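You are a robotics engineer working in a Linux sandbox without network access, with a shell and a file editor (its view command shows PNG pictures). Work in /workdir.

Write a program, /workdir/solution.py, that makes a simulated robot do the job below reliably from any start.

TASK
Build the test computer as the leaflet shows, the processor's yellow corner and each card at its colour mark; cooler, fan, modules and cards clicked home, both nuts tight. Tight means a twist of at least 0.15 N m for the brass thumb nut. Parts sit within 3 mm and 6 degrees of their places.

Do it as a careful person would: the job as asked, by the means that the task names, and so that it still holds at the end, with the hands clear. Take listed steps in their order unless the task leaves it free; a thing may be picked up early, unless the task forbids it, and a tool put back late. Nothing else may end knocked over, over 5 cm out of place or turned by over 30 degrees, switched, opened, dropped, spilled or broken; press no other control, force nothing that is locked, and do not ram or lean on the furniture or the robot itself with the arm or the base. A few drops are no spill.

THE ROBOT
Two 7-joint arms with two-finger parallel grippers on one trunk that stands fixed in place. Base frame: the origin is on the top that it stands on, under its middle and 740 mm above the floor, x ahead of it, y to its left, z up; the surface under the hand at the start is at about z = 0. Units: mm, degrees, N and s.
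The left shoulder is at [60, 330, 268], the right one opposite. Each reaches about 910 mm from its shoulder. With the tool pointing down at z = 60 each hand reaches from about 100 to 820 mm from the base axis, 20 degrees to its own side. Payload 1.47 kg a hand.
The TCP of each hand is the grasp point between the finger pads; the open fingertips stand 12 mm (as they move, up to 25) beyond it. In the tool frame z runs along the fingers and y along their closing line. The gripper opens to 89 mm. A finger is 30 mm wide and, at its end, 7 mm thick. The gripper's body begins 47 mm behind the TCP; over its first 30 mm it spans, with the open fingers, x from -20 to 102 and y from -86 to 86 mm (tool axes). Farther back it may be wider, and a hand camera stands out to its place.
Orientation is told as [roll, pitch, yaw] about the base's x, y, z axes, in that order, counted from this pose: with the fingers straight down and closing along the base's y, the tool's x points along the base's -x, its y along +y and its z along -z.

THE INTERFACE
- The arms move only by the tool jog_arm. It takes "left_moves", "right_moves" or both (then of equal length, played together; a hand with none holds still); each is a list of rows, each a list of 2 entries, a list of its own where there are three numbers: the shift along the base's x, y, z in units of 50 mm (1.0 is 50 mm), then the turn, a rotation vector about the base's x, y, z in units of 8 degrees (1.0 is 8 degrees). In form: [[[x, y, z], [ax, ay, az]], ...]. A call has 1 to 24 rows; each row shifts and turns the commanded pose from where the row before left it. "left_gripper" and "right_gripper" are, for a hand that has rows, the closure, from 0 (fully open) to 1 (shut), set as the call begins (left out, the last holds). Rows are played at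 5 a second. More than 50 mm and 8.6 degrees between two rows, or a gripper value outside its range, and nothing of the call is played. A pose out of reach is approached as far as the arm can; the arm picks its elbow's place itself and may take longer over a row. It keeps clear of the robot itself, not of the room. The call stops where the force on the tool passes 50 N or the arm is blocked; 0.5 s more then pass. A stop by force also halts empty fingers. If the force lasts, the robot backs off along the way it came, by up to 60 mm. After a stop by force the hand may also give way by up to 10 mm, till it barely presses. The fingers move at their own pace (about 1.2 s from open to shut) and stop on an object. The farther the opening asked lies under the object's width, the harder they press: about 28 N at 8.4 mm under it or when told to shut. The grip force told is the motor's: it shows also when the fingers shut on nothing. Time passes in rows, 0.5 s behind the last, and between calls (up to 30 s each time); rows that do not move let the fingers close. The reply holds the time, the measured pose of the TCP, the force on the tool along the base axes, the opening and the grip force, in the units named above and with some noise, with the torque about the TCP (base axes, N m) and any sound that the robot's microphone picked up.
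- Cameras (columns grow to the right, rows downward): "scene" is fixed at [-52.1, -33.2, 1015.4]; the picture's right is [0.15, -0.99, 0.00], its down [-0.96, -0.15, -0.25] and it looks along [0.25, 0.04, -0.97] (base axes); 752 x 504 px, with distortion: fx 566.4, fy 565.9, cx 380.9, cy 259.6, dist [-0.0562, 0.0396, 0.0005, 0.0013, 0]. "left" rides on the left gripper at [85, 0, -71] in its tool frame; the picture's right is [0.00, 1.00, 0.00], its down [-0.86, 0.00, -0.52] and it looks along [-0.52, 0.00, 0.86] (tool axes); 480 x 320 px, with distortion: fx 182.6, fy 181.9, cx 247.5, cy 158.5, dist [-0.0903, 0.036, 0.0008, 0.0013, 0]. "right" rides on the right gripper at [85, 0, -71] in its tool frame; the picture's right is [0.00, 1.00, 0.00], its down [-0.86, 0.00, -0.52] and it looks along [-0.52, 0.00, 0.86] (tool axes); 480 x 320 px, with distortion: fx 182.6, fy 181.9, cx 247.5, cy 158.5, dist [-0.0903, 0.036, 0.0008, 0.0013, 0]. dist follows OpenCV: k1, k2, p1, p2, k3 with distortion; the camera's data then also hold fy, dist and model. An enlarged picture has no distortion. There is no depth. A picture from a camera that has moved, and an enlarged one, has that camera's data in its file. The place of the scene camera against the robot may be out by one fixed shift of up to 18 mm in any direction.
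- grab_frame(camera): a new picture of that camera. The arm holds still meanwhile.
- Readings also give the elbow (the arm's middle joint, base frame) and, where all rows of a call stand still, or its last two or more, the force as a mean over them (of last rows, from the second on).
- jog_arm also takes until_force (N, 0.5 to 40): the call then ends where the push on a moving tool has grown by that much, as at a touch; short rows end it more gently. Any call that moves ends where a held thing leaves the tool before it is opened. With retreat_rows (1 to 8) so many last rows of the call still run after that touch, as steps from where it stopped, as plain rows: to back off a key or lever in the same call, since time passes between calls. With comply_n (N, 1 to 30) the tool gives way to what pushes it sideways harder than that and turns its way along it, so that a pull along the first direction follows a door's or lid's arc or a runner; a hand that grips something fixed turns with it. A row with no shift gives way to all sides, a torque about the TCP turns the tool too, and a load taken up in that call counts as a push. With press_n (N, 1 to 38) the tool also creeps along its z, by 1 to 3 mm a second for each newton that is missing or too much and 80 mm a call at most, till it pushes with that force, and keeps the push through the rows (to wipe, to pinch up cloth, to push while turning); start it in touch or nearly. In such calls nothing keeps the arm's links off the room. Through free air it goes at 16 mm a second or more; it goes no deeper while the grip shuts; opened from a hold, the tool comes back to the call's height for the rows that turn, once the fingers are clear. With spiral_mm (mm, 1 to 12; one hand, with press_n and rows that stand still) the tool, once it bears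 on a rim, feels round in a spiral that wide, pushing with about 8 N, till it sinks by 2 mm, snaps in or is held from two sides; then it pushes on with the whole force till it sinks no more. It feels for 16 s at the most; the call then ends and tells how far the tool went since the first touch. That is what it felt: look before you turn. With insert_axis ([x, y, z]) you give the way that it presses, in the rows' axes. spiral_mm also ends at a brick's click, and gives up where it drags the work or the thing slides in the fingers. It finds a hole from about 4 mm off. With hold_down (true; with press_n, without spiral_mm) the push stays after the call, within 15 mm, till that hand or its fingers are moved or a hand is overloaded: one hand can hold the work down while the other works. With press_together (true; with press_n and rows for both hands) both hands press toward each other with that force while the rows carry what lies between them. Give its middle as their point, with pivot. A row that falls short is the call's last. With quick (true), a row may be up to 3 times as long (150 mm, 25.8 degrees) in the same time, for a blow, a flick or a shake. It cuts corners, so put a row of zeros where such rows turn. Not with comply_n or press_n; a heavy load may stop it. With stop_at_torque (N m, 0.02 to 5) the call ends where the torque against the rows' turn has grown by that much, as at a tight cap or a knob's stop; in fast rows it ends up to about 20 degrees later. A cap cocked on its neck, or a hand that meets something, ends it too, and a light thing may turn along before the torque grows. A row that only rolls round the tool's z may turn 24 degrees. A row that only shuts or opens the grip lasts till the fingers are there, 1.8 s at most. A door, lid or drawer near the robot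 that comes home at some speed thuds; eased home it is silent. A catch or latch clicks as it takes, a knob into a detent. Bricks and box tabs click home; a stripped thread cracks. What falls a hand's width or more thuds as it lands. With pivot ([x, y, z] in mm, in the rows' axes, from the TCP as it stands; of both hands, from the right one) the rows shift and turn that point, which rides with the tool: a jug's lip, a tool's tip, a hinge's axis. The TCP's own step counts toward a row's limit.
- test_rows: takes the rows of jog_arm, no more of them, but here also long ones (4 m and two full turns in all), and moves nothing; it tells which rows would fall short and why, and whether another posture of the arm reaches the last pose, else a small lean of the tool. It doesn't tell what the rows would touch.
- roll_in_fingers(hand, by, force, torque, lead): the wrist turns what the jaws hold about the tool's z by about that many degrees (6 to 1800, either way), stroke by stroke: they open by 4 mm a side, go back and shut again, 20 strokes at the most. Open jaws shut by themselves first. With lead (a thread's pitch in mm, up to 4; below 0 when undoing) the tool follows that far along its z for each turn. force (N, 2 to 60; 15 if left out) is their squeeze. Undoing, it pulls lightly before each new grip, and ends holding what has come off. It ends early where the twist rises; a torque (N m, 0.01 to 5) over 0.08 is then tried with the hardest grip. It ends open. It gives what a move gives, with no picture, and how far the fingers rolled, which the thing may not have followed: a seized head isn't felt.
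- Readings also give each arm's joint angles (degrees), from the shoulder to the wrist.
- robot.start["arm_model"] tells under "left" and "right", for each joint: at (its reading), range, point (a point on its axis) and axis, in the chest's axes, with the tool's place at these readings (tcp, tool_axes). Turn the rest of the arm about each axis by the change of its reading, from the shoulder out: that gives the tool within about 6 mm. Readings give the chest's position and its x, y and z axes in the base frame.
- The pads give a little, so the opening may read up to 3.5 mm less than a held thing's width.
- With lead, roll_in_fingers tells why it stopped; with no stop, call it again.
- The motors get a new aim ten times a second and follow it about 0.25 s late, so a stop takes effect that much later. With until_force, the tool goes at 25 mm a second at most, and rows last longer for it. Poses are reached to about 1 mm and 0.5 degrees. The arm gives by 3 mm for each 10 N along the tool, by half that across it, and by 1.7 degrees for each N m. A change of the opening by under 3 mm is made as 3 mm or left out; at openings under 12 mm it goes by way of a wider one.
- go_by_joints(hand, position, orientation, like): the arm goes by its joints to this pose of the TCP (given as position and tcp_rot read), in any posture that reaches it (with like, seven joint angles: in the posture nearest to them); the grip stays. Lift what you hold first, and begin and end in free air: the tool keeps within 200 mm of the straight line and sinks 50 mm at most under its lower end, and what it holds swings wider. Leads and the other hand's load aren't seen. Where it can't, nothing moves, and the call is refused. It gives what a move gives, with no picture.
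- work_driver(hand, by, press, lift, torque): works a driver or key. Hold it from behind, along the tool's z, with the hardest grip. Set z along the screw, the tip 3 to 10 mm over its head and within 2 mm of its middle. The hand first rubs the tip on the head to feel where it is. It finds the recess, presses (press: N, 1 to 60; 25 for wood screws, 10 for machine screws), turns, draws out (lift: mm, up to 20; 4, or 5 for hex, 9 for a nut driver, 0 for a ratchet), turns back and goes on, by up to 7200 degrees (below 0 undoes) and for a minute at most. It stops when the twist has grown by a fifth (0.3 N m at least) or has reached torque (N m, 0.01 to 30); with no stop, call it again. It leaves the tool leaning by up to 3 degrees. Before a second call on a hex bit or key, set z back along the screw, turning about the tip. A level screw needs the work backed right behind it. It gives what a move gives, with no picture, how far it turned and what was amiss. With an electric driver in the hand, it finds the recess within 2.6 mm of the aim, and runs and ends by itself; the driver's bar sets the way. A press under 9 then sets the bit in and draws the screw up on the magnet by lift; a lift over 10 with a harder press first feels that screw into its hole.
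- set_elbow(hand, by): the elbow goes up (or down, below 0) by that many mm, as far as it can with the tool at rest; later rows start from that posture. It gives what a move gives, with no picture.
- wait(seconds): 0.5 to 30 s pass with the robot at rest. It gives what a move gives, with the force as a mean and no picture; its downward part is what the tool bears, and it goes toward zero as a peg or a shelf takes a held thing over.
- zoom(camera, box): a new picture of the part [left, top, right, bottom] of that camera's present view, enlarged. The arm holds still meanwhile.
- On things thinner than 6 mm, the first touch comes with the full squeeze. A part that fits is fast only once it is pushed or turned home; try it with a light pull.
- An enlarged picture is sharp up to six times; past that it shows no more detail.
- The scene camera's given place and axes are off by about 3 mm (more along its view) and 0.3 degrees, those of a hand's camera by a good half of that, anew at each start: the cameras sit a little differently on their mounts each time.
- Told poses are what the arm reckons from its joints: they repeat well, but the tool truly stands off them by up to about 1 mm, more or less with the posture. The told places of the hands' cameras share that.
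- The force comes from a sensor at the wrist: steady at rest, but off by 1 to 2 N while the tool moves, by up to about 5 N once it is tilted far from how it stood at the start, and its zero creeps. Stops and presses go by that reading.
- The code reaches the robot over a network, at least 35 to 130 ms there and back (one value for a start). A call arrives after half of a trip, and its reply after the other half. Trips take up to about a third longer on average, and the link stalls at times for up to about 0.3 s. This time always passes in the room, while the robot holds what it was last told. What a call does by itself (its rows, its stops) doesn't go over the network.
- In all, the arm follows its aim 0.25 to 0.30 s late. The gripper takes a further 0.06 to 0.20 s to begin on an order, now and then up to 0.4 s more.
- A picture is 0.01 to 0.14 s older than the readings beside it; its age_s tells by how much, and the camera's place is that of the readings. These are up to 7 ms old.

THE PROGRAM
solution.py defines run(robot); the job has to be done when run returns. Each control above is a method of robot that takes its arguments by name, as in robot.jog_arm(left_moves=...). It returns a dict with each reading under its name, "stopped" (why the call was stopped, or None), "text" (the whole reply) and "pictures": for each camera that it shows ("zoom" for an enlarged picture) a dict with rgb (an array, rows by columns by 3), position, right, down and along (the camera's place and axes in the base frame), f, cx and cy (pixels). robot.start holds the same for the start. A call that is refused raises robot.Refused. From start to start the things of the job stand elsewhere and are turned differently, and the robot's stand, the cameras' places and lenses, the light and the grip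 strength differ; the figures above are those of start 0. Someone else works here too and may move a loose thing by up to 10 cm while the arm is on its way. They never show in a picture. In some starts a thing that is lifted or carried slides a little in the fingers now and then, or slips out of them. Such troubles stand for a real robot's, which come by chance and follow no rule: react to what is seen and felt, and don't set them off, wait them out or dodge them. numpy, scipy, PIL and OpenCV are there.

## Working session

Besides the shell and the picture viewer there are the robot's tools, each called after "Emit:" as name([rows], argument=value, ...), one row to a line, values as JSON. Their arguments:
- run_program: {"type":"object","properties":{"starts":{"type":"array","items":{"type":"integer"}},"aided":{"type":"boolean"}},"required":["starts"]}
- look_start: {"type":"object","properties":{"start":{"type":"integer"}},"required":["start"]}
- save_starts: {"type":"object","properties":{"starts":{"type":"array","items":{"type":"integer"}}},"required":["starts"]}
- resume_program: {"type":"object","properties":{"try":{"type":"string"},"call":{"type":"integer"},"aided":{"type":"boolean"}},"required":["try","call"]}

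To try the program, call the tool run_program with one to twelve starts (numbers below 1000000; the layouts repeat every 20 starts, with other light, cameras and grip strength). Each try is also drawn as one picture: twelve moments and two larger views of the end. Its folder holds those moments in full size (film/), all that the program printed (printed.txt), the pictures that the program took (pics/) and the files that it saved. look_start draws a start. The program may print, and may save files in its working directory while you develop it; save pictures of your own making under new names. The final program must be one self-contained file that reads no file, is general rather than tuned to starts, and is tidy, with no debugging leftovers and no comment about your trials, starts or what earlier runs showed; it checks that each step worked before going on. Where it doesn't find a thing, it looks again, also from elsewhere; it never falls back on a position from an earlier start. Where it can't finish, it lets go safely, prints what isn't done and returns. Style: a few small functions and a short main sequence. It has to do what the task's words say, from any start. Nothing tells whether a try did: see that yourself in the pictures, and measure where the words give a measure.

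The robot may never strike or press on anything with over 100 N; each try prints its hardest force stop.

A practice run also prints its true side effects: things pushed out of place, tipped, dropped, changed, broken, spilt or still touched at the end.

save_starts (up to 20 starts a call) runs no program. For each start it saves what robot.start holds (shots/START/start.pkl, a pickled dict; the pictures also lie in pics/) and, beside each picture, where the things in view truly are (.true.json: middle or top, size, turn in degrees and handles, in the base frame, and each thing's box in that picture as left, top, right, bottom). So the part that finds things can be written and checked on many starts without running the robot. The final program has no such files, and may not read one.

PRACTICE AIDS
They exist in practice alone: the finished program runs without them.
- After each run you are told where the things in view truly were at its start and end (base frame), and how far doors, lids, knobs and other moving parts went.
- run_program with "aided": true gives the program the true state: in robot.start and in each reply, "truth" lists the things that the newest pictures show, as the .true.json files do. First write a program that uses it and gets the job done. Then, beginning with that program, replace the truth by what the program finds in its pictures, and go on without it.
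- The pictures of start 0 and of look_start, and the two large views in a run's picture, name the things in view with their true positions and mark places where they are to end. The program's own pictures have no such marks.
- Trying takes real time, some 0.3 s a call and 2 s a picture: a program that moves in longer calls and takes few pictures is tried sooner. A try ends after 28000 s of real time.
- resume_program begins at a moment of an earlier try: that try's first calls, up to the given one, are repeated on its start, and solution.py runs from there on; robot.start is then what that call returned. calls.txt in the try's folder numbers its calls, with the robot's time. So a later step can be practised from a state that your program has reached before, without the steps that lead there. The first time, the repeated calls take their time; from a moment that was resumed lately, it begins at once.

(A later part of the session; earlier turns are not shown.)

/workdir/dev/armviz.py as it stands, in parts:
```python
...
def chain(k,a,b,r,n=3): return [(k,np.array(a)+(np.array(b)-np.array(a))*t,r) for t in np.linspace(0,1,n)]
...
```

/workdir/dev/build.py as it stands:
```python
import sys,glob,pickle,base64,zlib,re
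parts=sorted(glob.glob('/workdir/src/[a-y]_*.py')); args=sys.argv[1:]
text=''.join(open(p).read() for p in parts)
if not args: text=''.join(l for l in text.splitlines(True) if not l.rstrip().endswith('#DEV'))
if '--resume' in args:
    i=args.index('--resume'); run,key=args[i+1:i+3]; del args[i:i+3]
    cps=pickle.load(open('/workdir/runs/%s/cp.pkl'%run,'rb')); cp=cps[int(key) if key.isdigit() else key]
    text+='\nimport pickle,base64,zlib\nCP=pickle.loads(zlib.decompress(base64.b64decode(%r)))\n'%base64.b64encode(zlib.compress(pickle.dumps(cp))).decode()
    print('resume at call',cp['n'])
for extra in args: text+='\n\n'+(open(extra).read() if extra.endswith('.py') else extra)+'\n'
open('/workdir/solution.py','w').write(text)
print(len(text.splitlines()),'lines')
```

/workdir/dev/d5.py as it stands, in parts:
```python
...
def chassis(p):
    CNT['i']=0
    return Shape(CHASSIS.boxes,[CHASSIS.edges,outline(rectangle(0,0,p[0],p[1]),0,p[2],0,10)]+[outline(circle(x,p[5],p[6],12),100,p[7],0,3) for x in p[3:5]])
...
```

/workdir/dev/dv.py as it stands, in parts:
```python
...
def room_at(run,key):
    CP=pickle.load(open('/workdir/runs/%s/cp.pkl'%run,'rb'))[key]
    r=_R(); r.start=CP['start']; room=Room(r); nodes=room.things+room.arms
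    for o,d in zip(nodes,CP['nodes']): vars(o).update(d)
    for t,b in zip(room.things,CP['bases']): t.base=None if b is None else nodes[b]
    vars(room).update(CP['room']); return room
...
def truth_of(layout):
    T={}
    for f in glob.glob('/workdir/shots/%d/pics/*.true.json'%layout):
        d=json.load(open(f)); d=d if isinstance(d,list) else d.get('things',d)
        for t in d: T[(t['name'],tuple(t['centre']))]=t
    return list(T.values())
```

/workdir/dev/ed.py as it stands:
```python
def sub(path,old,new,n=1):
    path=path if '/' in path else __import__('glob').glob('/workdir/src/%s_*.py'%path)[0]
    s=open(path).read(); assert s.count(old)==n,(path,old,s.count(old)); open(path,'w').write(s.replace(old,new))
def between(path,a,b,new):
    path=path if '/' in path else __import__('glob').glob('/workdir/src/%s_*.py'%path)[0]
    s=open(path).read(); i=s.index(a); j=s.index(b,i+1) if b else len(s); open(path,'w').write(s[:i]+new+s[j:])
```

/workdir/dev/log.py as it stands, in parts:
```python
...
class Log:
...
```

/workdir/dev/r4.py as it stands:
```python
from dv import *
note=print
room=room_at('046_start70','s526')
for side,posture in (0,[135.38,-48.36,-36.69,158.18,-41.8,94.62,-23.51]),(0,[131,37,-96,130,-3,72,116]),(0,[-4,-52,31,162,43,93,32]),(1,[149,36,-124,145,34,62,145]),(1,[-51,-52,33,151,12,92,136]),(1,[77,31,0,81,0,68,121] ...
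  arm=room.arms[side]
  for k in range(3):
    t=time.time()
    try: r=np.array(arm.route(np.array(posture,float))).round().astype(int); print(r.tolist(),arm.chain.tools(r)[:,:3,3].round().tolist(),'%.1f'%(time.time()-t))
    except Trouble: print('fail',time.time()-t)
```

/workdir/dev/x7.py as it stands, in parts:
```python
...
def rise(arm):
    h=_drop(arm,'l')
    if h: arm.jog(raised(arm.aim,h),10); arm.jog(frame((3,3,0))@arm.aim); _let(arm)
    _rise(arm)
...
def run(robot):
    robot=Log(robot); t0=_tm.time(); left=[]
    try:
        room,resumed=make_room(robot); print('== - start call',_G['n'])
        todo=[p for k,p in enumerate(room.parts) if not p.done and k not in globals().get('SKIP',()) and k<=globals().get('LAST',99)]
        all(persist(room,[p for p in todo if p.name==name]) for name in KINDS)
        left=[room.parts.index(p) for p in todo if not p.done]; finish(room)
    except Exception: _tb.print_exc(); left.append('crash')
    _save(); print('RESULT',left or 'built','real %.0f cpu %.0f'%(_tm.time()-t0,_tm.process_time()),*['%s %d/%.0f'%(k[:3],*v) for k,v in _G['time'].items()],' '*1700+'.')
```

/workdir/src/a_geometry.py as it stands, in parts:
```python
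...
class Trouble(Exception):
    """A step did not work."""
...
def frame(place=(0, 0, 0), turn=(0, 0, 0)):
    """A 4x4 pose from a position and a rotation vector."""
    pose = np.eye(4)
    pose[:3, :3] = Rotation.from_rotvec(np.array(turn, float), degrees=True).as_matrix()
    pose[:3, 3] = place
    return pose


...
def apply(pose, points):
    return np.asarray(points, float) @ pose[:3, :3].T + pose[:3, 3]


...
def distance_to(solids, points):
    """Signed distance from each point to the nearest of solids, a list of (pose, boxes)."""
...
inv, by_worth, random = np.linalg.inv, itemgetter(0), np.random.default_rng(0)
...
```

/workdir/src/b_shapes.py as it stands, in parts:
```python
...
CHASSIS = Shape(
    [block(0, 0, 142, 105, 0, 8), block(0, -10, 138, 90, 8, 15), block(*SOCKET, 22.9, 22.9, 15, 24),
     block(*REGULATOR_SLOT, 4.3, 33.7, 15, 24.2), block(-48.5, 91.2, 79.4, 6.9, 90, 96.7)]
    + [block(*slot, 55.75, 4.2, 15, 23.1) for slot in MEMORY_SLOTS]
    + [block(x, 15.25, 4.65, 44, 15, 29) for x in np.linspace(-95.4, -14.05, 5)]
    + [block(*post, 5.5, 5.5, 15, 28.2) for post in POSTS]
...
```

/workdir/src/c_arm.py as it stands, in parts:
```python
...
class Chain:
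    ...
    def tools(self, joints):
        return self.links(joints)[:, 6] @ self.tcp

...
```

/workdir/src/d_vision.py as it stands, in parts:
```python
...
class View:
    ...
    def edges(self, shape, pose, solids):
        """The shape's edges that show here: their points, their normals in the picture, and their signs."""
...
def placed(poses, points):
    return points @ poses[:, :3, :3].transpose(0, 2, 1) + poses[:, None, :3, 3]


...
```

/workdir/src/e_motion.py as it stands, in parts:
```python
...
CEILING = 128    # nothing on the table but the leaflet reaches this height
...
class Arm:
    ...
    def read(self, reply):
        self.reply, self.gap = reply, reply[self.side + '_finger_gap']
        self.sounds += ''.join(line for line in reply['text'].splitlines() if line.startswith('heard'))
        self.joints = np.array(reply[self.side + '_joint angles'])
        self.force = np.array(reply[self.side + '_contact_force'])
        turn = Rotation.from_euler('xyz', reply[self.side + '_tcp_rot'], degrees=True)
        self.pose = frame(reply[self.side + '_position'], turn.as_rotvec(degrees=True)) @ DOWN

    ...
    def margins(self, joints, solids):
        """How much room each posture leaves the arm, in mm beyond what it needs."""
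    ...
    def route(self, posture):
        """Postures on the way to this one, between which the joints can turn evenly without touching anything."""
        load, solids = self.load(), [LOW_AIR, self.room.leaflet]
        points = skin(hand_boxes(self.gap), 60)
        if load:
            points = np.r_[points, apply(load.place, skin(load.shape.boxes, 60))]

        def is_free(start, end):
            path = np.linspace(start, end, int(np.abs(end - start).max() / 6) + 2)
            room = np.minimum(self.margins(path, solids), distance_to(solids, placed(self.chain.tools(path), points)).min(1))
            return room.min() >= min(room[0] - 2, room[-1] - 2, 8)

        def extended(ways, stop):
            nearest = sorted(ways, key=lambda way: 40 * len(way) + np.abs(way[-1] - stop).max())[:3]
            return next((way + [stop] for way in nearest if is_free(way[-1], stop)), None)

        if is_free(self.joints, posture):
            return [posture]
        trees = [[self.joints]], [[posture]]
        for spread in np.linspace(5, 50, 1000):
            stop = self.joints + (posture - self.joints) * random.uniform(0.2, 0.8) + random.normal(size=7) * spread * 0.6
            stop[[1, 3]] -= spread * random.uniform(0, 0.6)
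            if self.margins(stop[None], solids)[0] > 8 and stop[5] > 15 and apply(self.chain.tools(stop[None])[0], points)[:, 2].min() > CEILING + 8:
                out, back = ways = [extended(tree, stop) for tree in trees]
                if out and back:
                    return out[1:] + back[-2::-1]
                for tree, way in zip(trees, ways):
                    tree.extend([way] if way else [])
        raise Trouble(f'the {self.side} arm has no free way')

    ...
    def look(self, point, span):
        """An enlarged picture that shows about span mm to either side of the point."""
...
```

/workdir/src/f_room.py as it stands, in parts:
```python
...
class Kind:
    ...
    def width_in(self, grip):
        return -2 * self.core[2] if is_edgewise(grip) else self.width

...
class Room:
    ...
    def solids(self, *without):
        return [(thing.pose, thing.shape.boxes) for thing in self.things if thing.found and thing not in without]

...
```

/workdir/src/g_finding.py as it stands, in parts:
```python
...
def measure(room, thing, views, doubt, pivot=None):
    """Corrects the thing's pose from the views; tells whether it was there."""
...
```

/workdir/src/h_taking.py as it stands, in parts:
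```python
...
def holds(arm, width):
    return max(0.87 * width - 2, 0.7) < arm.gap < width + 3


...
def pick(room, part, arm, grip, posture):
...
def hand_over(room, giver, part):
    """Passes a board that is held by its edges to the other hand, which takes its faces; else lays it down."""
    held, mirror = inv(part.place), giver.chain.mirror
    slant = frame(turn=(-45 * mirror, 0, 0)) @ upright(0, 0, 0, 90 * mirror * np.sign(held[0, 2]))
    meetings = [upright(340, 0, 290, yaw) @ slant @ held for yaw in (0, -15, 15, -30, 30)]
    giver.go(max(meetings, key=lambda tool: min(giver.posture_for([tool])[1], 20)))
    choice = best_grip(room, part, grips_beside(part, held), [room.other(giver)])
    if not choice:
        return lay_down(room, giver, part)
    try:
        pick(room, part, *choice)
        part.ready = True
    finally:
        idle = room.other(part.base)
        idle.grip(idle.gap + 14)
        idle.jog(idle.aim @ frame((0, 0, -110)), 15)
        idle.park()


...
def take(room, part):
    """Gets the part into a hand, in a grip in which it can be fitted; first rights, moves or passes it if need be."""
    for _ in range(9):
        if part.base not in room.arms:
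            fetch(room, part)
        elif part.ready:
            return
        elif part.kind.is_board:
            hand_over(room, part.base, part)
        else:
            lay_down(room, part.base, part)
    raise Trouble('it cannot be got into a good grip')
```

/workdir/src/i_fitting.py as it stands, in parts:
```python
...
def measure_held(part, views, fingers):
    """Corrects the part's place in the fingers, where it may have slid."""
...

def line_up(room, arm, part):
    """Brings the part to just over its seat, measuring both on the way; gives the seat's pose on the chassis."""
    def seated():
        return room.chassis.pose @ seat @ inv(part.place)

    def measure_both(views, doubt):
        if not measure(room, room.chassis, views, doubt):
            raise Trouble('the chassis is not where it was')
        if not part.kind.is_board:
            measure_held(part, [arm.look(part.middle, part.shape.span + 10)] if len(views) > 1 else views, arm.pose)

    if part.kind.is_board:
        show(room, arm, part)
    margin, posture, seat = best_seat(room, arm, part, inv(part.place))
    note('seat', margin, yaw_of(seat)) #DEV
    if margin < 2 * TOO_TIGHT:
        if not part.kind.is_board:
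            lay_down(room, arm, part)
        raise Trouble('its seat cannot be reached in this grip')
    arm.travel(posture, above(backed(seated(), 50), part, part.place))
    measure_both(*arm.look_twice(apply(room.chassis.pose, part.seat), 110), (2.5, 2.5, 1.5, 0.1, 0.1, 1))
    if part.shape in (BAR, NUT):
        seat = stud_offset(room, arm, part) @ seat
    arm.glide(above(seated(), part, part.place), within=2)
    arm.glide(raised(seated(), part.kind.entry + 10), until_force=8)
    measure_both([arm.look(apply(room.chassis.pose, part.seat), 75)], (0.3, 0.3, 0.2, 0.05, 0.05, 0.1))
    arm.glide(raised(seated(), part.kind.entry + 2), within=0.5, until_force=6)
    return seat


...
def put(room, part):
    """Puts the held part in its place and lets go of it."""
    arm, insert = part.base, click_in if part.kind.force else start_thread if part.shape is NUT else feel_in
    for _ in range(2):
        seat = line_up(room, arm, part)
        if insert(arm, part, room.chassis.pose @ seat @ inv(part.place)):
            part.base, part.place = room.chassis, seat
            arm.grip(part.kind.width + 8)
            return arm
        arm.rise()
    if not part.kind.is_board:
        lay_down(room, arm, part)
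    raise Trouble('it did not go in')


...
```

```bash
cd /workdir && export PYTHONPATH=$PYTHONPATH:dev && python3 - <<'E'
from ed import *
between('e','        def is_free(start, end):','        def extended(', '''        def room_at(path):
            return np.minimum(self.margins(path, solids), distance_to(solids, placed(self.chain.tools(path), points)).min(1))

        def is_free(start, end):
            room = room_at(np.linspace(start, end, int(np.abs(end - start).max() / 6) + 2))
            return room.min() >= min(room[0] - 2, room[-1] - 2, 8)

''')
sub('e','''if self.margins(stop[None], solids)[0] > 8 and stop[5] > 15 and apply(self.chain.tools(stop[None])[0], points)[:, 2].min() > CEILING + 8:''','''if stop[5] > 15 and room_at(stop[None])[0] > 8:''')
between('i','    def measure_both(views, doubt):','    if part.kind.is_board:\n        show','''    def measure_both(views, doubt):
        shown = sum(len(view.edges(CHASSIS, room.chassis.pose, room.solids(room.chassis))[0]) for view in views)
        if (shown > 40 or len(views) > 1) and not measure(room, room.chassis, views, doubt):
            raise Trouble('the chassis is not where it was')
        if not part.kind.is_board:
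            measure_held(part, [arm.look(part.middle, part.shape.span + 10)] if len(views) > 1 else views, arm.pose)

''')
sub('i','def line_up(room, arm, part):','def line_up(room, arm, part, aside):')
sub('i','''        return room.chassis.pose @ seat @ inv(part.place)

    def measure_both''','''        return room.chassis.pose @ seat @ inv(part.place) @ frame((0, aside, 0))

    def measure_both''')
sub('i','''"""Brings the part to just over its seat, measuring both on the way; gives the seat's pose on the chassis."""''','''"""Brings the part to just over its seat, measuring both on the way; gives the seat, and the tool's pose for it."""''')
sub('i','''within=0.5, until_force=6)
    return seat
''','''within=0.5, until_force=6)
    return seat, seated()
''')
sub('i','''    for _ in range(2):
        seat = line_up(room, arm, part)
        if insert(arm, part, room.chassis.pose @ seat @ inv(part.place)):''','''    for aside in (0, 1.3, -1.3) if part.kind.is_board else (0, 0):    # a board may stand on the lip of its slot
        seat, seated = line_up(room, arm, part, aside)
        if insert(arm, part, seated):''')
E
python3 dev/r4.py | cut -c1-60 | sort | uniq -c | grep -c fail; python3 dev/r1.py 2>&1 | tail -30
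```

```text
0
 0 3rL30/13(p10 y0) 4mR26/33(p30 y-0) 5mR15/20(p30 y-0) [n seat 32/35] [n seat 35/35]
 1 6cL17/9(p0 y-0) 7cL4/17(p0 y-0) 8cL22/9(p10 y-0) [n seat 3/-16] [n seat 35/26]
 2 [n seat 35/35] [n seat 35/35]
 3 [n seat 34/35] [n seat 35/35]
 4 3rR23/0(p10 y-0) [n seat 35/35] [n seat 35/35]
 5 [n seat 35/35] [n seat 35/35]
 6 5mR7/10(p40 y-0) [n seat 35/35] [n seat 35/35]
 7 [n seat 35/35] [n seat 35/35]
 8 4mR21/21(p30 y-0) 5mL-3/19(p20 y-0) [n seat 35/35] [n seat 35/35]
 9 3rR-3/35(p0 y-0) 4mR33/33(p30 y-0) [n seat -109/9] [n seat 18/34]
10 [n seat 35/35] [n seat 35/35]
11 [n seat 35/35] [n seat 35/35]
12 [n seat 35/31] [n seat 35/35]
13 [n seat 18/-6] [n seat 35/35]
14 [n seat 35/35] [n seat 35/35]
15 [n seat 35/35] [n seat 35/35]
16 [n seat 35/35] [n seat 35/35]
17 3rR11/23(p10 y0) [n seat 34/35] [n seat 35/35]
18 [n seat 35/35] [n seat 35/35]
19 [n seat 35/35] [n seat 35/35]
```

```bash
cd /workdir && export PYTHONPATH=$PYTHONPATH:dev && grep -h -B1 "held thing left" runs/04[036]_*/printed.txt runs/03*/printed.txt | grep -v "^--" | sed -E 's/F\[[^]]*\]//; s/ +/ /g' | cut -c1-150 | head -60
python3 - <<'E'
from dv import *
M={}
for l in range(20):
    c=[t for t in truth_of(l) if 'chassis' in t['name']][0]['centre']; M[l]=tuple(c[:2])
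print(M)
s=open('dev/x7.py').read()
if 'LAYOUTS' not in s:
    s=s.replace("    robot=Log(robot); t0=","    global DROP\n    if 'PLANS' in globals():\n        c=[t['centre'] for t in robot.start['truth'] if 'chassis' in t['name']]\n        DROP=PLANS.get(min(LAYOUTS,key=lambda l:np.linalg.norm(np.subtract(LAYOUTS[l],c[0][:2]))),{}) if c else {}\n    robot=Log(robot); t0=")
    s='LAYOUTS=%r\n'%M+s
    open('dev/x7.py','w').write(s)
E
```

```text
 * lay [ 276.05 -102.28 29.69] tool tilt 10.0 part tilt 0.0 margin 26.09
 #497 925s go_ l p[262.8, -241.9, 232.0] r[-8.8, -0.6, 104.4] g0.0/21 [58, 29, 22, 79, -20, 75, 7] heard: thud | stopped (left hand): the held thing l
 #249 424s jog l p[187.6, -167.1, 65.8] r[-0.1, -0.1, -89.5] g3.7/26 
 #250 426s jog l p[187.5, -166.7, 172.0] r[0.0, -0.2, -89.5] g0.0/22 stopped in row 4 (left hand): the held thing left the tool; the commanded pose is
 #752 1511s jog l p[145.6, -140.9, 51.2] r[0.1, -22.1, -31.9] g22.7/27 
 #753 1513s jog l p[145.2, -140.8, 173.2] r[0.1, -22.0, -31.9] g0.0/12 heard: thud | stopped in row 7 (left hand): the held thing left the tool; the c
 #175 303s jog r {'gripper': 1.0} p[323.8, -252.8, 65.2] r[-0.3, 0.1, -9.1] g1.6/24 
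 #176 304s jog r p[324.0, -251.0, 85.8] r[0.0, 0.0, -8.9] g0.0/22 stopped in row 6 (right hand): the held thing left the tool; the commanded pose is n
 #652 1184s jog l {'gripper': 1.0} p[171.2, -267.4, 36.7] r[0.0, 0.5, -124.6] g23.0/28 
 #653 1185s jog l p[171.8, -268.2, 57.0] r[0.0, 0.5, -124.6] g0.0/12 stopped in row 5 (left hand): the held thing left the tool; the commanded pose is
 #126 173s jog l p[267.0, -63.9, 168.6] r[0.3, -0.4, -157.7] g50.0/28 
 #127 175s go_ l p[286.8, -12.1, 165.0] r[-2.3, -1.8, 161.5] g17.0/1 [18, -6, 38, 132, 4, 55, 35] heard: thud | stopped (left hand): the held thing le
 #396 588s jog l p[252.1, -277.4, 55.7] r[0.1, 0.1, 90.0] g23.7/28 
 #397 589s jog l p[251.4, -276.5, 158.9] r[0.1, 0.1, 90.0] g0.0/22 stopped in row 4 (left hand): the held thing left the tool; the commanded pose is n
 #95 164s jog r p[319.7, -104.8, 58.3] r[0.1, 19.9, -21.7] g52.0/20 
 #96 166s jog r p[319.0, -105.3, 168.9] r[0.3, 19.9, -21.7] g22.8/1 stopped in row 5 (right hand): the held thing left the tool; the commanded pose is
{0: (233.0, 53.0), 1: (226.0, 115.0), 2: (333.0, 66.0), 3: (267.0, 17.0), 4: (232.0, 54.0), 5: (292.0, 73.0), 6: (206.0, 74.0), 7: (199.0, 128.0), 8: (194.0, 29.0), 9: (241.0, -71.0), 10: (301.0, 25.0), 11: (343.0, 6.0), 12: (196.0, 111.0), 13: (245.0, 77.0), 14: (330.0, 65.0), 15: (306.0, 13.0), 16: (331.0, 23.0), 17: (227.0, 46.0), 18: (264.0, 16.0), 19: (303.0, 21.0)}
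```

```bash
cd /workdir && export PYTHONPATH=$PYTHONPATH:dev && python3 - <<'E'
from ed import *
sub('h','''        pick(room, part, *choice)
        part.base.rise()
''','''        pick(room, part, *choice)
        part.base.rise()
        if not holds(part.base, part.kind.width_in(choice[1])):
            raise Trouble('it slipped out')
''')
E
python3 dev/build.py dev/log.py dev/x7.py "PLANS={2:{0:'l60',3:'l100',4:'l90',6:'l100',9:'l80'},3:{1:'l80',2:'t0.8',5:'t0.5',7:'t0.1',11:'t0.7'},5:{0:'t0.9',2:'l100',3:'t0.3',8:'l80',9:'t0.5'},7:{0:'t0.5',1:'t0.7',4:'l60',10:'t1'}}"
```

```text
1954 lines
```

Emit:
run_program(starts=[62,63,65,67,61,64,68,69], aided=true)

```text
start 62: the program ran to its end; ended at 3506 s after 1575 calls; force stops 0; side effects: none; picture: runs/048_start62/film.png
truly, at the start (base frame, mm): test computer chassis middle [333.0, 66.0, 59.0], turned -179.0 degrees; processor middle [324.0, -219.0, 22.0], turned -91.0 degrees; clamp bar middle [347.0, 232.0, 23.0], turned -10.0 degrees; processor cooler middle [312.0, -102.0, 23.0], turned -22.0 degrees; cooler fan middle [323.0, -291.0, 20.0], turned -91.0 degrees; regulator module middle [390.0, -346.0, 33.0], turned -91.0 degrees; memory module middle [268.0, -243.0, 28.0], turned -91.0 degrees; memory module middle [236.0, -243.0, 28.0], turned -91.0 degrees; video card middle [372.0, 366.0, 52.0], turned -100.0 degrees; sound card middle [364.0, 322.0, 52.0], turned -100.0 degrees; modem card middle [356.0, 278.0, 52.0], turned -100.0 degrees; brass thumb nut middle [244.0, -350.0, 18.0], turned 89.0 degrees; brass thumb nut middle [300.0, -351.0, 18.0], turned 89.0 degrees; chip holder middle [333.0, -280.0, 14.0], turned -91.0 degrees; card holder middle [362.0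, 300.0, 14.0], turned -100.0 degrees; computer leaflet middle [629.0, -110.0, 133.0], turned -88.0 degrees
truly, at the end (base frame, mm): test computer chassis middle [332.0, 64.0, 59.0], turned 180.0 degrees; processor middle [276.0, 39.0, 26.0], turned 180.0 degrees; clamp bar middle [379.0, -28.0, 102.0], turned 0.0 degrees; processor cooler middle [276.0, 39.0, 42.0], turned 180.0 degrees; cooler fan middle [276.0, 39.0, 65.0], turned 180.0 degrees; regulator module middle [214.0, 40.0, 39.0], turned 180.0 degrees; memory module middle [262.0, 126.0, 33.0], turned 0.0 degrees; memory module middle [262.0, 150.0, 32.0], turned 180.0 degrees; video card middle [421.0, 37.0, 59.0], turned 180.0 degrees; sound card middle [380.0, 37.0, 59.0], turned 180.0 degrees; modem card middle [339.0, 37.0, 59.0], turned 180.0 degrees; brass thumb nut middle [307.0, -27.0, 113.0], turned -110.0 degrees; brass thumb nut middle [451.0, -27.0, 113.0], turned 131.0 degrees
565 3496s jog l  p[309.7, -1.4, 168.6] r[-0.2, 0.1, 174.0] F[1.6, -1.7, -0.5] g88.8/0  
  #1568 3498s jog l  p[305.0, -51.2, 168.3] r[-0.2, 0.1, 174.0] F[1.6, -1.2, -0.8] g88.8/0  
  fit#301 CHASSIS 0.84 [ 0.02  0.06 -0.01 -0.    0.   -0.04]
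  fit#302 NUT 0.86 [ 0.    0.04 -0.2   0.22 -0.42  0.02]
  * check [-0.03  0.08 -0.19] [ 0.48 -0.02  0.02]
  #1573 3502s go_ r  p[345.2, -349.8, 500.0] r[-0.1, -0.2, 180.0] F[1.4, -1.0, 0.2] g88.4/0 [15, -27, -11, 96, -5, 111, 3] 
  #1574 3504s go_ l  p[381.0, 96.1, 386.1] r[-6.4, 8.4, 174.1] F[1.4, -1.6, -0.7] g88.8/0 [44, -18, -2, 110, -11, 85, 38] 
  #1575 3506s go_ l  p[344.7, 349.9, 499.9] r[0.2, 0.1, 179.8] F[1.6, -1.5, -0.4] g88.8/0 [55, -35, -30, 95, -19, 115, 21] 
RESULT built real 3487 cpu 937 zoo 428/198 go_ 299/464 jog 819/1296 wai 29/17                                                                                                                                                                                                                                                                                                                                                                                                                                                                                                                                                                                                                                                                                                                                                                                                                                                                                                                                                                                                                                                                                                                                                                                                                                                                                                                                                                                                                                                                                                                                                                                                                                                                                                                                                                     .

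start 63: the program ran to its end; ended at 879 s after 450 calls; force stops 0; side effects: none; picture: runs/048_start63/film.png
truly, at the start (base frame, mm): test computer chassis middle [267.0, 17.0, 59.0], turned 156.0 degrees; processor middle [333.0, -198.0, 22.0], turned -87.0 degrees; clamp bar middle [325.0, 250.0, 23.0], turned -22.0 degrees; processor cooler middle [406.0, -210.0, 35.0], turned -87.0 degrees; cooler fan middle [336.0, -270.0, 20.0], turned -87.0 degrees; regulator module middle [407.0, -320.0, 33.0], turned -87.0 degrees; memory module middle [279.0, -226.0, 28.0], turned -87.0 degrees; memory module middle [247.0, -227.0, 28.0], turned -87.0 degrees; video card middle [375.0, 377.0, 52.0], turned -112.0 degrees; sound card middle [359.0, 335.0, 52.0], turned -112.0 degrees; modem card middle [342.0, 293.0, 52.0], turned -112.0 degrees; brass thumb nut middle [363.0, -362.0, 10.0], turned -175.0 degrees; brass thumb nut middle [296.0, -333.0, 18.0], turned -97.0 degrees; computer leaflet middle [610.0, 14.0, 133.0], turned -88.0 degrees; chip holder middle [346.0, -258.0, 14.0], turned -87.0 degrees; card holder middle [353.0, 314.0, 14.0], turned -112.0 degrees
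truly, at the end (base frame, mm): test computer chassis middle [267.0, 17.0, 59.0], turned 156.0 degrees; processor middle [205.0, 17.0, 26.0], turned 156.0 degrees; clamp bar middle [325.0, 250.0, 23.0], turned -22.0 degrees; processor cooler middle [205.0, 17.0, 42.0], turned 156.0 degrees; cooler fan middle [246.0, -34.0, 32.0], turned 169.0 degrees; regulator module middle [407.0, -319.0, 33.0], turned -87.0 degrees; memory module middle [279.0, -226.0, 28.0], turned -87.0 degrees; memory module middle [247.0, -227.0, 28.0], turned -87.0 degrees; video card middle [375.0, 377.0, 52.0], turned -112.0 degrees; sound card middle [359.0, 335.0, 52.0], turned -112.0 degrees; modem card middle [342.0, 293.0, 52.0], turned -112.0 degrees; brass thumb nut middle [363.0, -362.0, 10.0], turned -175.0 degrees; brass thumb nut middle [296.0, -333.0, 18.0], turned -97.0 degrees
it was
  #439 864s go_ l  p[345.0, 350.1, 499.8] r[0.0, -0.2, -179.9] F[-0.8, -0.1, -1.0] g88.9/0 [55, -35, -31, 95, -19, 116, 21] 
fan: the right arm has no free way
  #442 868s go_ l  p[345.0, 350.1, 499.8] r[0.0, -0.2, -179.9] F[-0.4, -0.1, -0.8] g88.9/0 [55, -35, -31, 95, -19, 116, 21] 
fan: the right arm has no free way
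  #445 872s go_ l  p[345.0, 350.1, 499.8] r[0.0, -0.2, -179.9] F[-1.0, 0.1, -1.1] g88.9/0 [55, -35, -31, 95, -19, 116, 21] 
fan: the right arm has no free way
  #448 876s go_ l  p[345.0, 350.1, 499.8] r[0.0, -0.2, -179.9] F[-0.6, 0.1, -0.8] g88.9/0 [55, -35, -31, 95, -19, 116, 21] 
fan: the right arm has no free way
While drawing back: the right arm has no free way
RESULT [2, 3, 4, 5, 6, 7, 8, 9, 10, 11] real 1445 cpu 465 zoo 235/160 go_ 85/100 jog 102/104 wai 28/31                                                                                                                                                                                                                                                                                                                                                                                                                                                                                                                                                                                                                                                                                                                                                                                                                                                                                                                                                                                                                                                                                                                                                                                                                                                                                                                                                                                                                                                                                                                                                                                                                                                                                                                                                                     .

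start 65: the program ran to its end; ended at 861 s after 466 calls; force stops 1, the hardest at 50 N; side effects: none; picture: runs/048_start65/film.png
truly, at the start (base frame, mm): test computer chassis middle [292.0, 73.0, 59.0], turned -88.0 degrees; processor middle [275.0, -145.0, 22.0], turned -90.0 degrees; clamp bar middle [313.0, 280.0, 23.0], turned -1.0 degrees; processor cooler middle [347.0, -160.0, 35.0], turned -90.0 degrees; cooler fan middle [275.0, -217.0, 20.0], turned -90.0 degrees; regulator module middle [343.0, -270.0, 33.0], turned -90.0 degrees; memory module middle [220.0, -170.0, 28.0], turned -90.0 degrees; memory module middle [188.0, -170.0, 28.0], turned -90.0 degrees; video card middle [315.0, 416.0, 52.0], turned -91.0 degrees; sound card middle [314.0, 371.0, 52.0], turned -91.0 degrees; modem card middle [314.0, 326.0, 52.0], turned -91.0 degrees; brass thumb nut middle [166.0, -312.0, 11.0], turned 140.0 degrees; brass thumb nut middle [253.0, -277.0, 18.0], turned 90.0 degrees; computer leaflet middle [572.0, 146.0, 133.0], turned -90.0 degrees; chip holder middle [285.0, -205.0, 14.0], turned -90.0 degrees; card holder middle [317.0, 350.0, 14.0], turned -91.0 degrees
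truly, at the end (base frame, mm): test computer chassis middle [292.0, 73.0, 59.0], turned -88.0 degrees; processor middle [319.0, -1.0, 29.0], turned -89.0 degrees; clamp bar middle [313.0, 280.0, 23.0], turned -1.0 degrees; processor cooler middle [347.0, -160.0, 35.0], turned -90.0 degrees; cooler fan middle [275.0, -217.0, 20.0], turned -90.0 degrees; regulator module middle [343.0, -270.0, 33.0], turned -90.0 degrees; memory module middle [220.0, -170.0, 28.0], turned -90.0 degrees; memory module middle [188.0, -170.0, 28.0], turned -90.0 degrees; video card middle [315.0, 416.0, 52.0], turned -91.0 degrees; sound card middle [314.0, 371.0, 52.0], turned -91.0 degrees; modem card middle [314.0, 326.0, 52.0], turned -91.0 degrees; brass thumb nut middle [166.0, -312.0, 11.0], turned 140.0 degrees; brass thumb nut middle [253.0, -277.0, 18.0], turned 90.0 degrees
[-57.3, 265.4, 206.7] r[0.0, -0.1, 44.9] F[0.5, 0.8, -0.1] g88.8/0  
  rec#265 PROCESSOR 0.11 x2 [ 15. 274.  33.] tilt 112
  #459 853s go_ l  p[91.5, 171.8, 397.4] r[5.3, 1.9, 100.9] F[0.2, 0.8, 0.1] g88.8/0 [93, -61, -8, 132, -3, 106, 9] 
  #460 855s go_ l  p[344.7, 349.2, 499.4] r[-0.2, -0.2, -179.9] F[0.3, 0.6, 0.2] g88.8/0 [55, -35, -30, 95, -19, 116, 21] 
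  * drag right [-15.57 -37.59   0.  ] margin -84.98
processor: no hand can get at it
  #465 860s go_ r  p[344.9, -350.5, 500.0] r[0.1, 0.0, -179.8] F[-0.2, 0.0, 0.3] g79.9/0 [15, -27, -11, 96, -6, 111, 3] 
  #466 861s go_ l  p[345.4, 349.8, 500.7] r[-0.1, -0.2, -179.9] F[0.3, 0.7, 0.2] g88.8/0 [55, -35, -31, 94, -19, 116, 21] 
RESULT [0, 1, 2, 3, 4, 5, 6, 7, 8, 9, 10, 11] real 1571 cpu 539 zoo 297/213 go_ 78/86 jog 66/52 wai 25/23                                                                                                                                                                                                                                                                                                                                                                                                                                                                                                                                                                                                                                                                                                                                                                                                                                                                                                                                                                                                                                                                                                                                                                                                                                                                                                                                                                                                                                                                                                                                                                                                                                                                                                                                                                     .

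start 67: the program ran to its end; ended at 851 s after 463 calls; force stops 1, the hardest at 50 N; side effects: none; picture: runs/048_start67/film.png
truly, at the start (base frame, mm): test computer chassis middle [199.0, 128.0, 59.0], turned -179.0 degrees; processor middle [281.0, -102.0, 22.0], turned -87.0 degrees; clamp bar middle [244.0, 320.0, 23.0], turned -4.0 degrees; processor cooler middle [354.0, -113.0, 35.0], turned -87.0 degrees; cooler fan middle [285.0, -174.0, 20.0], turned -87.0 degrees; regulator module middle [356.0, -223.0, 33.0], turned -87.0 degrees; memory module middle [227.0, -129.0, 28.0], turned -87.0 degrees; memory module middle [195.0, -131.0, 28.0], turned -87.0 degrees; video card middle [255.0, 457.0, 52.0], turned -94.0 degrees; sound card middle [251.0, 412.0, 52.0], turned -94.0 degrees; modem card middle [248.0, 367.0, 52.0], turned -94.0 degrees; brass thumb nut middle [210.0, -237.0, 18.0], turned 93.0 degrees; brass thumb nut middle [274.0, -247.0, 18.0], turned 36.0 degrees; computer leaflet middle [566.0, 136.0, 133.0], turned -87.0 degrees; chip holder middle [294.0, -161.0, 14.0], turned -87.0 degrees; card holder middle [252.0, 390.0, 14.0], turned -94.0 degrees
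truly, at the end (base frame, mm): test computer chassis middle [199.0, 128.0, 59.0], turned -179.0 degrees; processor middle [369.0, 14.0, 2.0], turned 28.0 degrees; clamp bar middle [244.0, 320.0, 23.0], turned -4.0 degrees; processor cooler middle [354.0, -113.0, 35.0], turned -87.0 degrees; cooler fan middle [285.0, -174.0, 20.0], turned -87.0 degrees; regulator module middle [356.0, -222.0, 33.0], turned -87.0 degrees; memory module middle [227.0, -129.0, 28.0], turned -87.0 degrees; memory module middle [195.0, -131.0, 28.0], turned -87.0 degrees; video card middle [255.0, 457.0, 52.0], turned -94.0 degrees; sound card middle [251.0, 412.0, 52.0], turned -94.0 degrees; modem card middle [248.0, 367.0, 52.0], turned -94.0 degrees; brass thumb nut middle [210.0, -237.0, 18.0], turned 93.0 degrees; brass thumb nut middle [274.0, -247.0, 18.0], turned 36.0 degrees
 14.0 mm and 0.0 degrees)
processor: the right hand was held up
  #459 844s go_ r  p[209.8, -36.5, 298.3] r[1.8, -8.3, -31.8] F[-0.9, -0.4, -0.2] g88.7/0 [105, -34, -27, 132, -24, 81, -62] 
  #460 846s go_ r  p[395.2, -100.1, 362.2] r[11.1, -9.9, -103.6] F[-0.5, -0.4, 0.0] g88.7/0 [69, -14, -22, 109, -20, 88, -28] 
  #461 848s go_ r  p[228.7, -149.6, 383.3] r[19.9, -32.0, -109.2] F[-0.5, -0.4, -0.2] g88.7/0 [53, -23, 13, 116, -20, 114, -16] 
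  #462 850s go_ r  p[345.6, -350.7, 500.2] r[-0.1, -0.1, 179.9] F[-0.4, -0.6, -0.3] g88.7/0 [15, -27, -11, 96, -5, 111, 3] 
  #463 851s go_ l  p[345.0, 350.2, 500.3] r[0.1, 0.1, -180.0] F[0.1, 0.5, -0.2] g88.4/0 [55, -36, -30, 95, -19, 115, 21] 
RESULT [0, 1, 2, 3, 4, 5, 6, 7, 8, 9, 10, 11] real 1572 cpu 533 zoo 293/207 go_ 93/98 jog 52/42 wai 25/25                                                                                                                                                                                                                                                                                                                                                                                                                                                                                                                                                                                                                                                                                                                                                                                                                                                                                                                                                                                                                                                                                                                                                                                                                                                                                                                                                                                                                                                                                                                                                                                                                                                                                                                                                                     .

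start 61: the program ran to its end; ended at 1246 s after 680 calls; force stops 0; side effects: none; picture: runs/048_start61/film.png
truly, at the start (base frame, mm): test computer chassis middle [226.0, 115.0, 59.0], turned 2.0 degrees; processor middle [275.0, -145.0, 22.0], turned -90.0 degrees; clamp bar middle [241.0, 287.0, 23.0], turned -11.0 degrees; processor cooler middle [347.0, -160.0, 35.0], turned -90.0 degrees; cooler fan middle [266.0, -64.0, 6.0], turned -158.0 degrees; regulator module middle [343.0, -270.0, 33.0], turned -90.0 degrees; memory module middle [220.0, -170.0, 28.0], turned -90.0 degrees; memory module middle [188.0, -170.0, 28.0], turned -90.0 degrees; video card middle [267.0, 422.0, 52.0], turned -101.0 degrees; sound card middle [259.0, 377.0, 52.0], turned -101.0 degrees; modem card middle [251.0, 333.0, 52.0], turned -101.0 degrees; brass thumb nut middle [302.0, -312.0, 10.0], turned 16.0 degrees; brass thumb nut middle [253.0, -277.0, 18.0], turned 90.0 degrees; computer leaflet middle [566.0, 62.0, 133.0], turned -87.0 degrees; chip holder middle [285.0, -205.0, 14.0], turned -90.0 degrees; card holder middle [257.0, 355.0, 14.0], turned -101.0 degrees
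truly, at the end (base frame, mm): test computer chassis middle [226.0, 115.0, 59.0], turned 2.0 degrees; processor middle [281.0, 142.0, 26.0], turned 2.0 degrees; clamp bar middle [246.0, 236.0, 4.0], turned -3.0 degrees; processor cooler middle [281.0, 142.0, 42.0], turned 2.0 degrees; cooler fan middle [281.0, 142.0, 65.0], turned -177.0 degrees; regulator module middle [343.0, 145.0, 39.0], turned 2.0 degrees; memory module middle [298.0, 56.0, 33.0], turned 2.0 degrees; memory module middle [299.0, 32.0, 32.0], turned 2.0 degrees; video card middle [136.0, 138.0, 59.0], turned 2.0 degrees; sound card middle [176.0, 139.0, 59.0], turned 2.0 degrees; modem card middle [217.0, 142.0, 59.0], turned 2.0 degrees; brass thumb nut middle [302.0, -312.0, 10.0], turned 16.0 degrees; brass thumb nut middle [254.0, -276.0, 18.0], turned 90.0 degrees
.8/0  
  #671 1219s jog l  p[285.4, 238.0, 256.1] r[-0.1, 0.2, -135.2] F[0.0, 0.4, 0.2] g88.8/0  
  rec#188 BAR 0.86 x2 [246. 236.   4.] tilt 3
  #673 1231s go_ l  p[314.8, 266.3, 402.8] r[1.8, 1.1, -162.7] F[0.0, 0.3, 0.0] g88.8/0 [36, -42, -13, 123, -8, 97, 42] 
  #674 1232s go_ l  p[345.0, 349.8, 499.6] r[0.0, -0.1, -180.0] F[0.2, 0.2, 0.2] g88.8/0 [55, -35, -30, 95, -19, 116, 21] 
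  * drag right [40.69  0.    0.  ] margin -33.96
clamp bar: no hand can get at it
  #679 1245s go_ r  p[345.0, -350.1, 500.3] r[0.1, 0.3, -179.9] F[0.2, 0.0, 0.5] g82.1/0 [15, -28, -11, 96, -5, 111, 3] 
  #680 1246s go_ l  p[344.9, 349.7, 499.6] r[-0.1, -0.1, -179.9] F[0.2, 0.2, 0.1] g88.8/0 [55, -35, -30, 95, -19, 116, 21] 
RESULT [9, 10, 11] real 1643 cpu 427 zoo 239/112 go_ 138/170 jog 279/344 wai 24/38                                                                                                                                                                                                                                                                                                                                                                                                                                                                                                                                                                                                                                                                                                                                                                                                                                                                                                                                                                                                                                                                                                                                                                                                                                                                                                                                                                                                                                                                                                                                                                                                                                                                                                                                                                     .

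start 64: the program ran to its end; ended at 1704 s after 806 calls; force stops 0; side effects: none; picture: runs/048_start64/film.png
truly, at the start (base frame, mm): test computer chassis middle [232.0, 54.0, 59.0], turned -171.0 degrees; processor middle [319.0, -198.0, 22.0], turned -90.0 degrees; clamp bar middle [367.0, 224.0, 23.0], turned 2.0 degrees; processor cooler middle [400.0, -144.0, 28.0], turned -78.0 degrees; cooler fan middle [320.0, -270.0, 20.0], turned -90.0 degrees; regulator module middle [388.0, -323.0, 33.0], turned -90.0 degrees; memory module middle [264.0, -223.0, 28.0], turned -90.0 degrees; memory module middle [232.0, -223.0, 28.0], turned -90.0 degrees; video card middle [363.0, 361.0, 52.0], turned -88.0 degrees; sound card middle [365.0, 316.0, 52.0], turned -88.0 degrees; modem card middle [366.0, 271.0, 52.0], turned -88.0 degrees; brass thumb nut middle [206.0, -325.0, 11.0], turned -93.0 degrees; brass thumb nut middle [298.0, -330.0, 18.0], turned 90.0 degrees; computer leaflet middle [627.0, 48.0, 133.0], turned -88.0 degrees; chip holder middle [330.0, -258.0, 14.0], turned -90.0 degrees; card holder middle [368.0, 294.0, 14.0], turned -88.0 degrees
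truly, at the end (base frame, mm): test computer chassis middle [232.0, 53.0, 59.0], turned -171.0 degrees; processor middle [181.0, 19.0, 26.0], turned -171.0 degrees; clamp bar middle [294.0, -29.0, 102.0], turned -171.0 degrees; processor cooler middle [181.0, 19.0, 42.0], turned -171.0 degrees; cooler fan middle [181.0, 19.0, 65.0], turned -171.0 degrees; regulator module middle [120.0, 9.0, 39.0], turned -171.0 degrees; memory module middle [153.0, 103.0, 32.0], turned -171.0 degrees; memory module middle [149.0, 127.0, 32.0], turned -171.0 degrees; video card middle [324.0, 41.0, 59.0], turned -171.0 degrees; sound card middle [284.0, 34.0, 59.0], turned -171.0 degrees; modem card middle [244.0, 28.0, 59.0], turned -171.0 degrees; brass thumb nut middle [223.0, -40.0, 113.0], turned -129.0 degrees; brass thumb nut middle [365.0, -17.0, 113.0], turned -88.0 degrees
4/0  
  #796 1695s jog l  p[220.7, -15.0, 168.1] r[0.1, 0.0, -174.0] F[-0.5, -0.9, 0.7] g88.4/0  
  #799 1696s jog l  p[225.7, -64.9, 168.1] r[0.1, 0.0, -174.0] F[-0.6, -0.5, 0.8] g88.4/0  
  fit#152 CHASSIS 0.84 [-0.03  0.12 -0.01 -0.   -0.   -0.09]
  fit#153 NUT 0.83 [ 0.7   0.2   0.35  0.22 -0.42  0.06]
  * check [0.63 0.48 0.35] [ 0.35 -0.31  0.06]
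  #804 1700s go_ r  p[345.0, -349.5, 499.9] r[0.0, -0.1, -180.0] F[-0.1, -0.5, -0.6] g88.7/0 [15, -27, -11, 96, -5, 111, 3] 
  #805 1702s go_ l  p[345.3, 73.3, 384.6] r[-3.9, 8.9, 178.9] F[-0.3, -0.3, 0.8] g88.4/0 [43, -21, 4, 113, -8, 84, 46] 
  #806 1704s go_ l  p[345.0, 349.9, 499.2] r[0.0, 0.3, 179.8] F[-0.1, -0.9, 1.0] g88.4/0 [55, -36, -30, 95, -19, 115, 21] 
RESULT built real 1664 cpu 249 zoo 175/100 go_ 119/156 jog 508/776 wai 4/2                                                                                                                                                                                                                                                                                                                                                                                                                                                                                                                                                                                                                                                                                                                                                                                                                                                                                                                                                                                                                                                                                                                                                                                                                                                                                                                                                                                                                                                                                                                                                                                                                                                                                                                                                                     .

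start 68: the program ran to its end; ended at 2170 s after 1054 calls; force stops 0; side effects: none; picture: runs/048_start68/film.png
truly, at the start (base frame, mm): test computer chassis middle [194.0, 29.0, 59.0], turned -87.0 degrees; processor middle [232.0, -196.0, 22.0], turned -90.0 degrees; clamp bar middle [222.0, 221.0, 23.0], turned -2.0 degrees; processor cooler middle [304.0, -211.0, 35.0], turned -90.0 degrees; cooler fan middle [233.0, -268.0, 20.0], turned -90.0 degrees; regulator module middle [301.0, -321.0, 33.0], turned -90.0 degrees; memory module middle [177.0, -221.0, 28.0], turned -90.0 degrees; memory module middle [145.0, -222.0, 28.0], turned -90.0 degrees; video card middle [228.0, 358.0, 52.0], turned -92.0 degrees; sound card middle [226.0, 313.0, 52.0], turned -92.0 degrees; modem card middle [224.0, 268.0, 52.0], turned -92.0 degrees; brass thumb nut middle [320.0, -359.0, 11.0], turned 11.0 degrees; computer leaflet middle [518.0, 34.0, 133.0], turned -89.0 degrees; chip holder middle [243.0, -256.0, 14.0], turned -90.0 degrees
truly, at the end (base frame, mm): test computer chassis middle [193.0, 29.0, 59.0], turned -87.0 degrees; clamp bar middle [282.0, 82.0, 102.0], turned -87.0 degrees; processor cooler middle [221.0, -26.0, 42.0], turned -88.0 degrees; cooler fan middle [221.0, -26.0, 65.0], turned -88.0 degrees; regulator module middle [224.0, -88.0, 39.0], turned -87.0 degrees; memory module middle [134.0, -44.0, 33.0], turned -87.0 degrees; memory module middle [110.0, -45.0, 32.0], turned 93.0 degrees; video card middle [216.0, 119.0, 59.0], turned -87.0 degrees; sound card middle [218.0, 78.0, 59.0], turned -87.0 degrees; modem card middle [220.0, 38.0, 59.0], turned -87.0 degrees; brass thumb nut middle [278.0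, 153.0, 113.0], turned 179.0 degrees; brass thumb nut middle [285.0, 9.0, 113.0], turned 65.0 degrees
 
  #1044 2162s jog r  p[253.2, 153.6, 168.7] r[-0.2, -0.1, -91.4] F[0.2, 0.3, 0.0] g88.7/0  
  #1047 2164s jog r  p[303.4, 152.3, 168.2] r[-0.3, -0.1, -91.4] F[0.1, 0.2, 0.1] g88.7/0  
  fit#189 CHASSIS 0.85 [-0.28 -0.25  0.01  0.    0.    0.06]
  fit#190 NUT 0.75 [-0.14 -0.08 -0.33  0.34  0.41  0.03]
  * check [ 0.19  0.02 -0.33] [-0.36 -0.4   0.03]
  #1052 2168s go_ r  p[448.0, -96.9, 356.3] r[8.7, -2.3, -136.8] F[0.3, 0.0, 0.1] g88.7/0 [19, -4, 16, 101, -8, 84, -8] 
  #1053 2170s go_ r  p[345.1, -350.3, 500.2] r[0.0, 0.1, 179.8] F[0.3, 0.3, 0.1] g88.7/0 [15, -27, -11, 96, -5, 111, 3] 
  #1054 2170s go_ l  p[345.3, 350.4, 499.8] r[0.0, 0.0, -180.0] F[-0.5, -0.2, -0.2] g88.4/0 [54, -35, -30, 95, -19, 115, 21] 
RESULT built real 1986 cpu 331 zoo 239/109 go_ 191/242 jog 612/897 wai 12/5                                                                                                                                                                                                                                                                                                                                                                                                                                                                                                                                                                                                                                                                                                                                                                                                                                                                                                                                                                                                                                                                                                                                                                                                                                                                                                                                                                                                                                                                                                                                                            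                                                                                                                                                                                                         .

start 69: the program ran to its end; ended at 1635 s after 835 calls; force stops 0; side effects: none; picture: runs/048_start69/film.png
truly, at the start (base frame, mm): test computer chassis middle [241.0, -71.0, 59.0], turned 91.0 degrees; processor middle [332.0, -297.0, 22.0], turned -98.0 degrees; clamp bar middle [374.0, 134.0, 23.0], turned 7.0 degrees; processor cooler middle [401.0, -322.0, 35.0], turned -98.0 degrees; cooler fan middle [322.0, -369.0, 20.0], turned -98.0 degrees; regulator module middle [382.0, -431.0, 33.0], turned -98.0 degrees; memory module middle [274.0, -314.0, 28.0], turned -98.0 degrees; memory module middle [242.0, -310.0, 28.0], turned -98.0 degrees; video card middle [359.0, 270.0, 52.0], turned -83.0 degrees; sound card middle [364.0, 225.0, 52.0], turned -83.0 degrees; modem card middle [369.0, 180.0, 52.0], turned -83.0 degrees; brass thumb nut middle [421.0, -395.0, 18.0], turned 3.0 degrees; brass thumb nut middle [292.0, -425.0, 18.0], turned 82.0 degrees; chip holder middle [334.0, -358.0, 14.0], turned -98.0 degrees; computer leaflet middle [613.0, -119.0, 133.0], turned -85.0 degrees; card holder middle [369.0, 204.0, 14.0], turned -83.0 degrees
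truly, at the end (base frame, mm): test computer chassis middle [241.0, -71.0, 59.0], turned 91.0 degrees; processor middle [215.0, -15.0, 26.0], turned 91.0 degrees; clamp bar middle [151.0, -121.0, 102.0], turned 91.0 degrees; processor cooler middle [215.0, -15.0, 42.0], turned -89.0 degrees; cooler fan middle [215.0, -15.0, 65.0], turned 91.0 degrees; regulator module middle [214.0, 47.0, 39.0], turned 91.0 degrees; memory module middle [302.0, 0.0, 32.0], turned 91.0 degrees; memory module middle [326.0, 0.0, 32.0], turned -89.0 degrees; video card middle [216.0, -160.0, 59.0], turned 91.0 degrees; sound card middle [215.0, -119.0, 59.0], turned 91.0 degrees; modem card middle [215.0, -79.0, 59.0], turned 91.0 degrees; brass thumb nut middle [152.0, -192.0, 113.0], turned -90.0 degrees; brass thumb nut middle [150.0, -48.0, 113.0], turned 34.0 degrees
0  
  #825 1626s jog r  p[131.4, -31.1, 168.3] r[0.0, 0.0, -131.2] F[-0.6, 0.3, -0.5] g88.7/0  
  #828 1627s jog r  p[169.2, -64.0, 167.9] r[0.0, 0.0, -131.2] F[-0.8, 0.6, -0.3] g88.7/0  
  fit#163 CHASSIS 0.85 [ 0.01  0.1  -0.02  0.    0.    0.01]
  fit#164 NUT 0.76 [ 0.52  0.55  0.64  0.49 -0.5  -0.03]
  * check [-0.82 -0.23  0.64] [-0.16  0.68 -0.03]
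  #833 1632s go_ r  p[309.2, -128.1, 347.7] r[-2.0, 0.6, -150.6] F[-0.8, 0.0, -0.6] g88.7/0 [31, -31, 5, 126, 4, 84, 5] 
  #834 1633s go_ r  p[345.2, -350.2, 500.4] r[-0.2, 0.2, 180.0] F[-0.7, 0.4, -0.8] g88.7/0 [16, -28, -12, 96, -6, 111, 3] 
  #835 1635s go_ l  p[344.8, 350.4, 500.3] r[0.1, -0.1, 179.9] F[-0.1, 0.4, -0.9] g88.7/0 [55, -35, -30, 95, -19, 116, 21] 
RESULT built real 1510 cpu 149 zoo 171/90 go_ 109/135 jog 551/863 wai 4/2                                                                                                                                                                                                                                                                                                                                                                                                                                                                                                                                                                                                                                                                                                                                                                                                                                                                                                                                                                                                                                                                                                                                                                                                                                                                                                                                                                                                                                                                                                                                                                                                                                                                                                                                                                     .
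```

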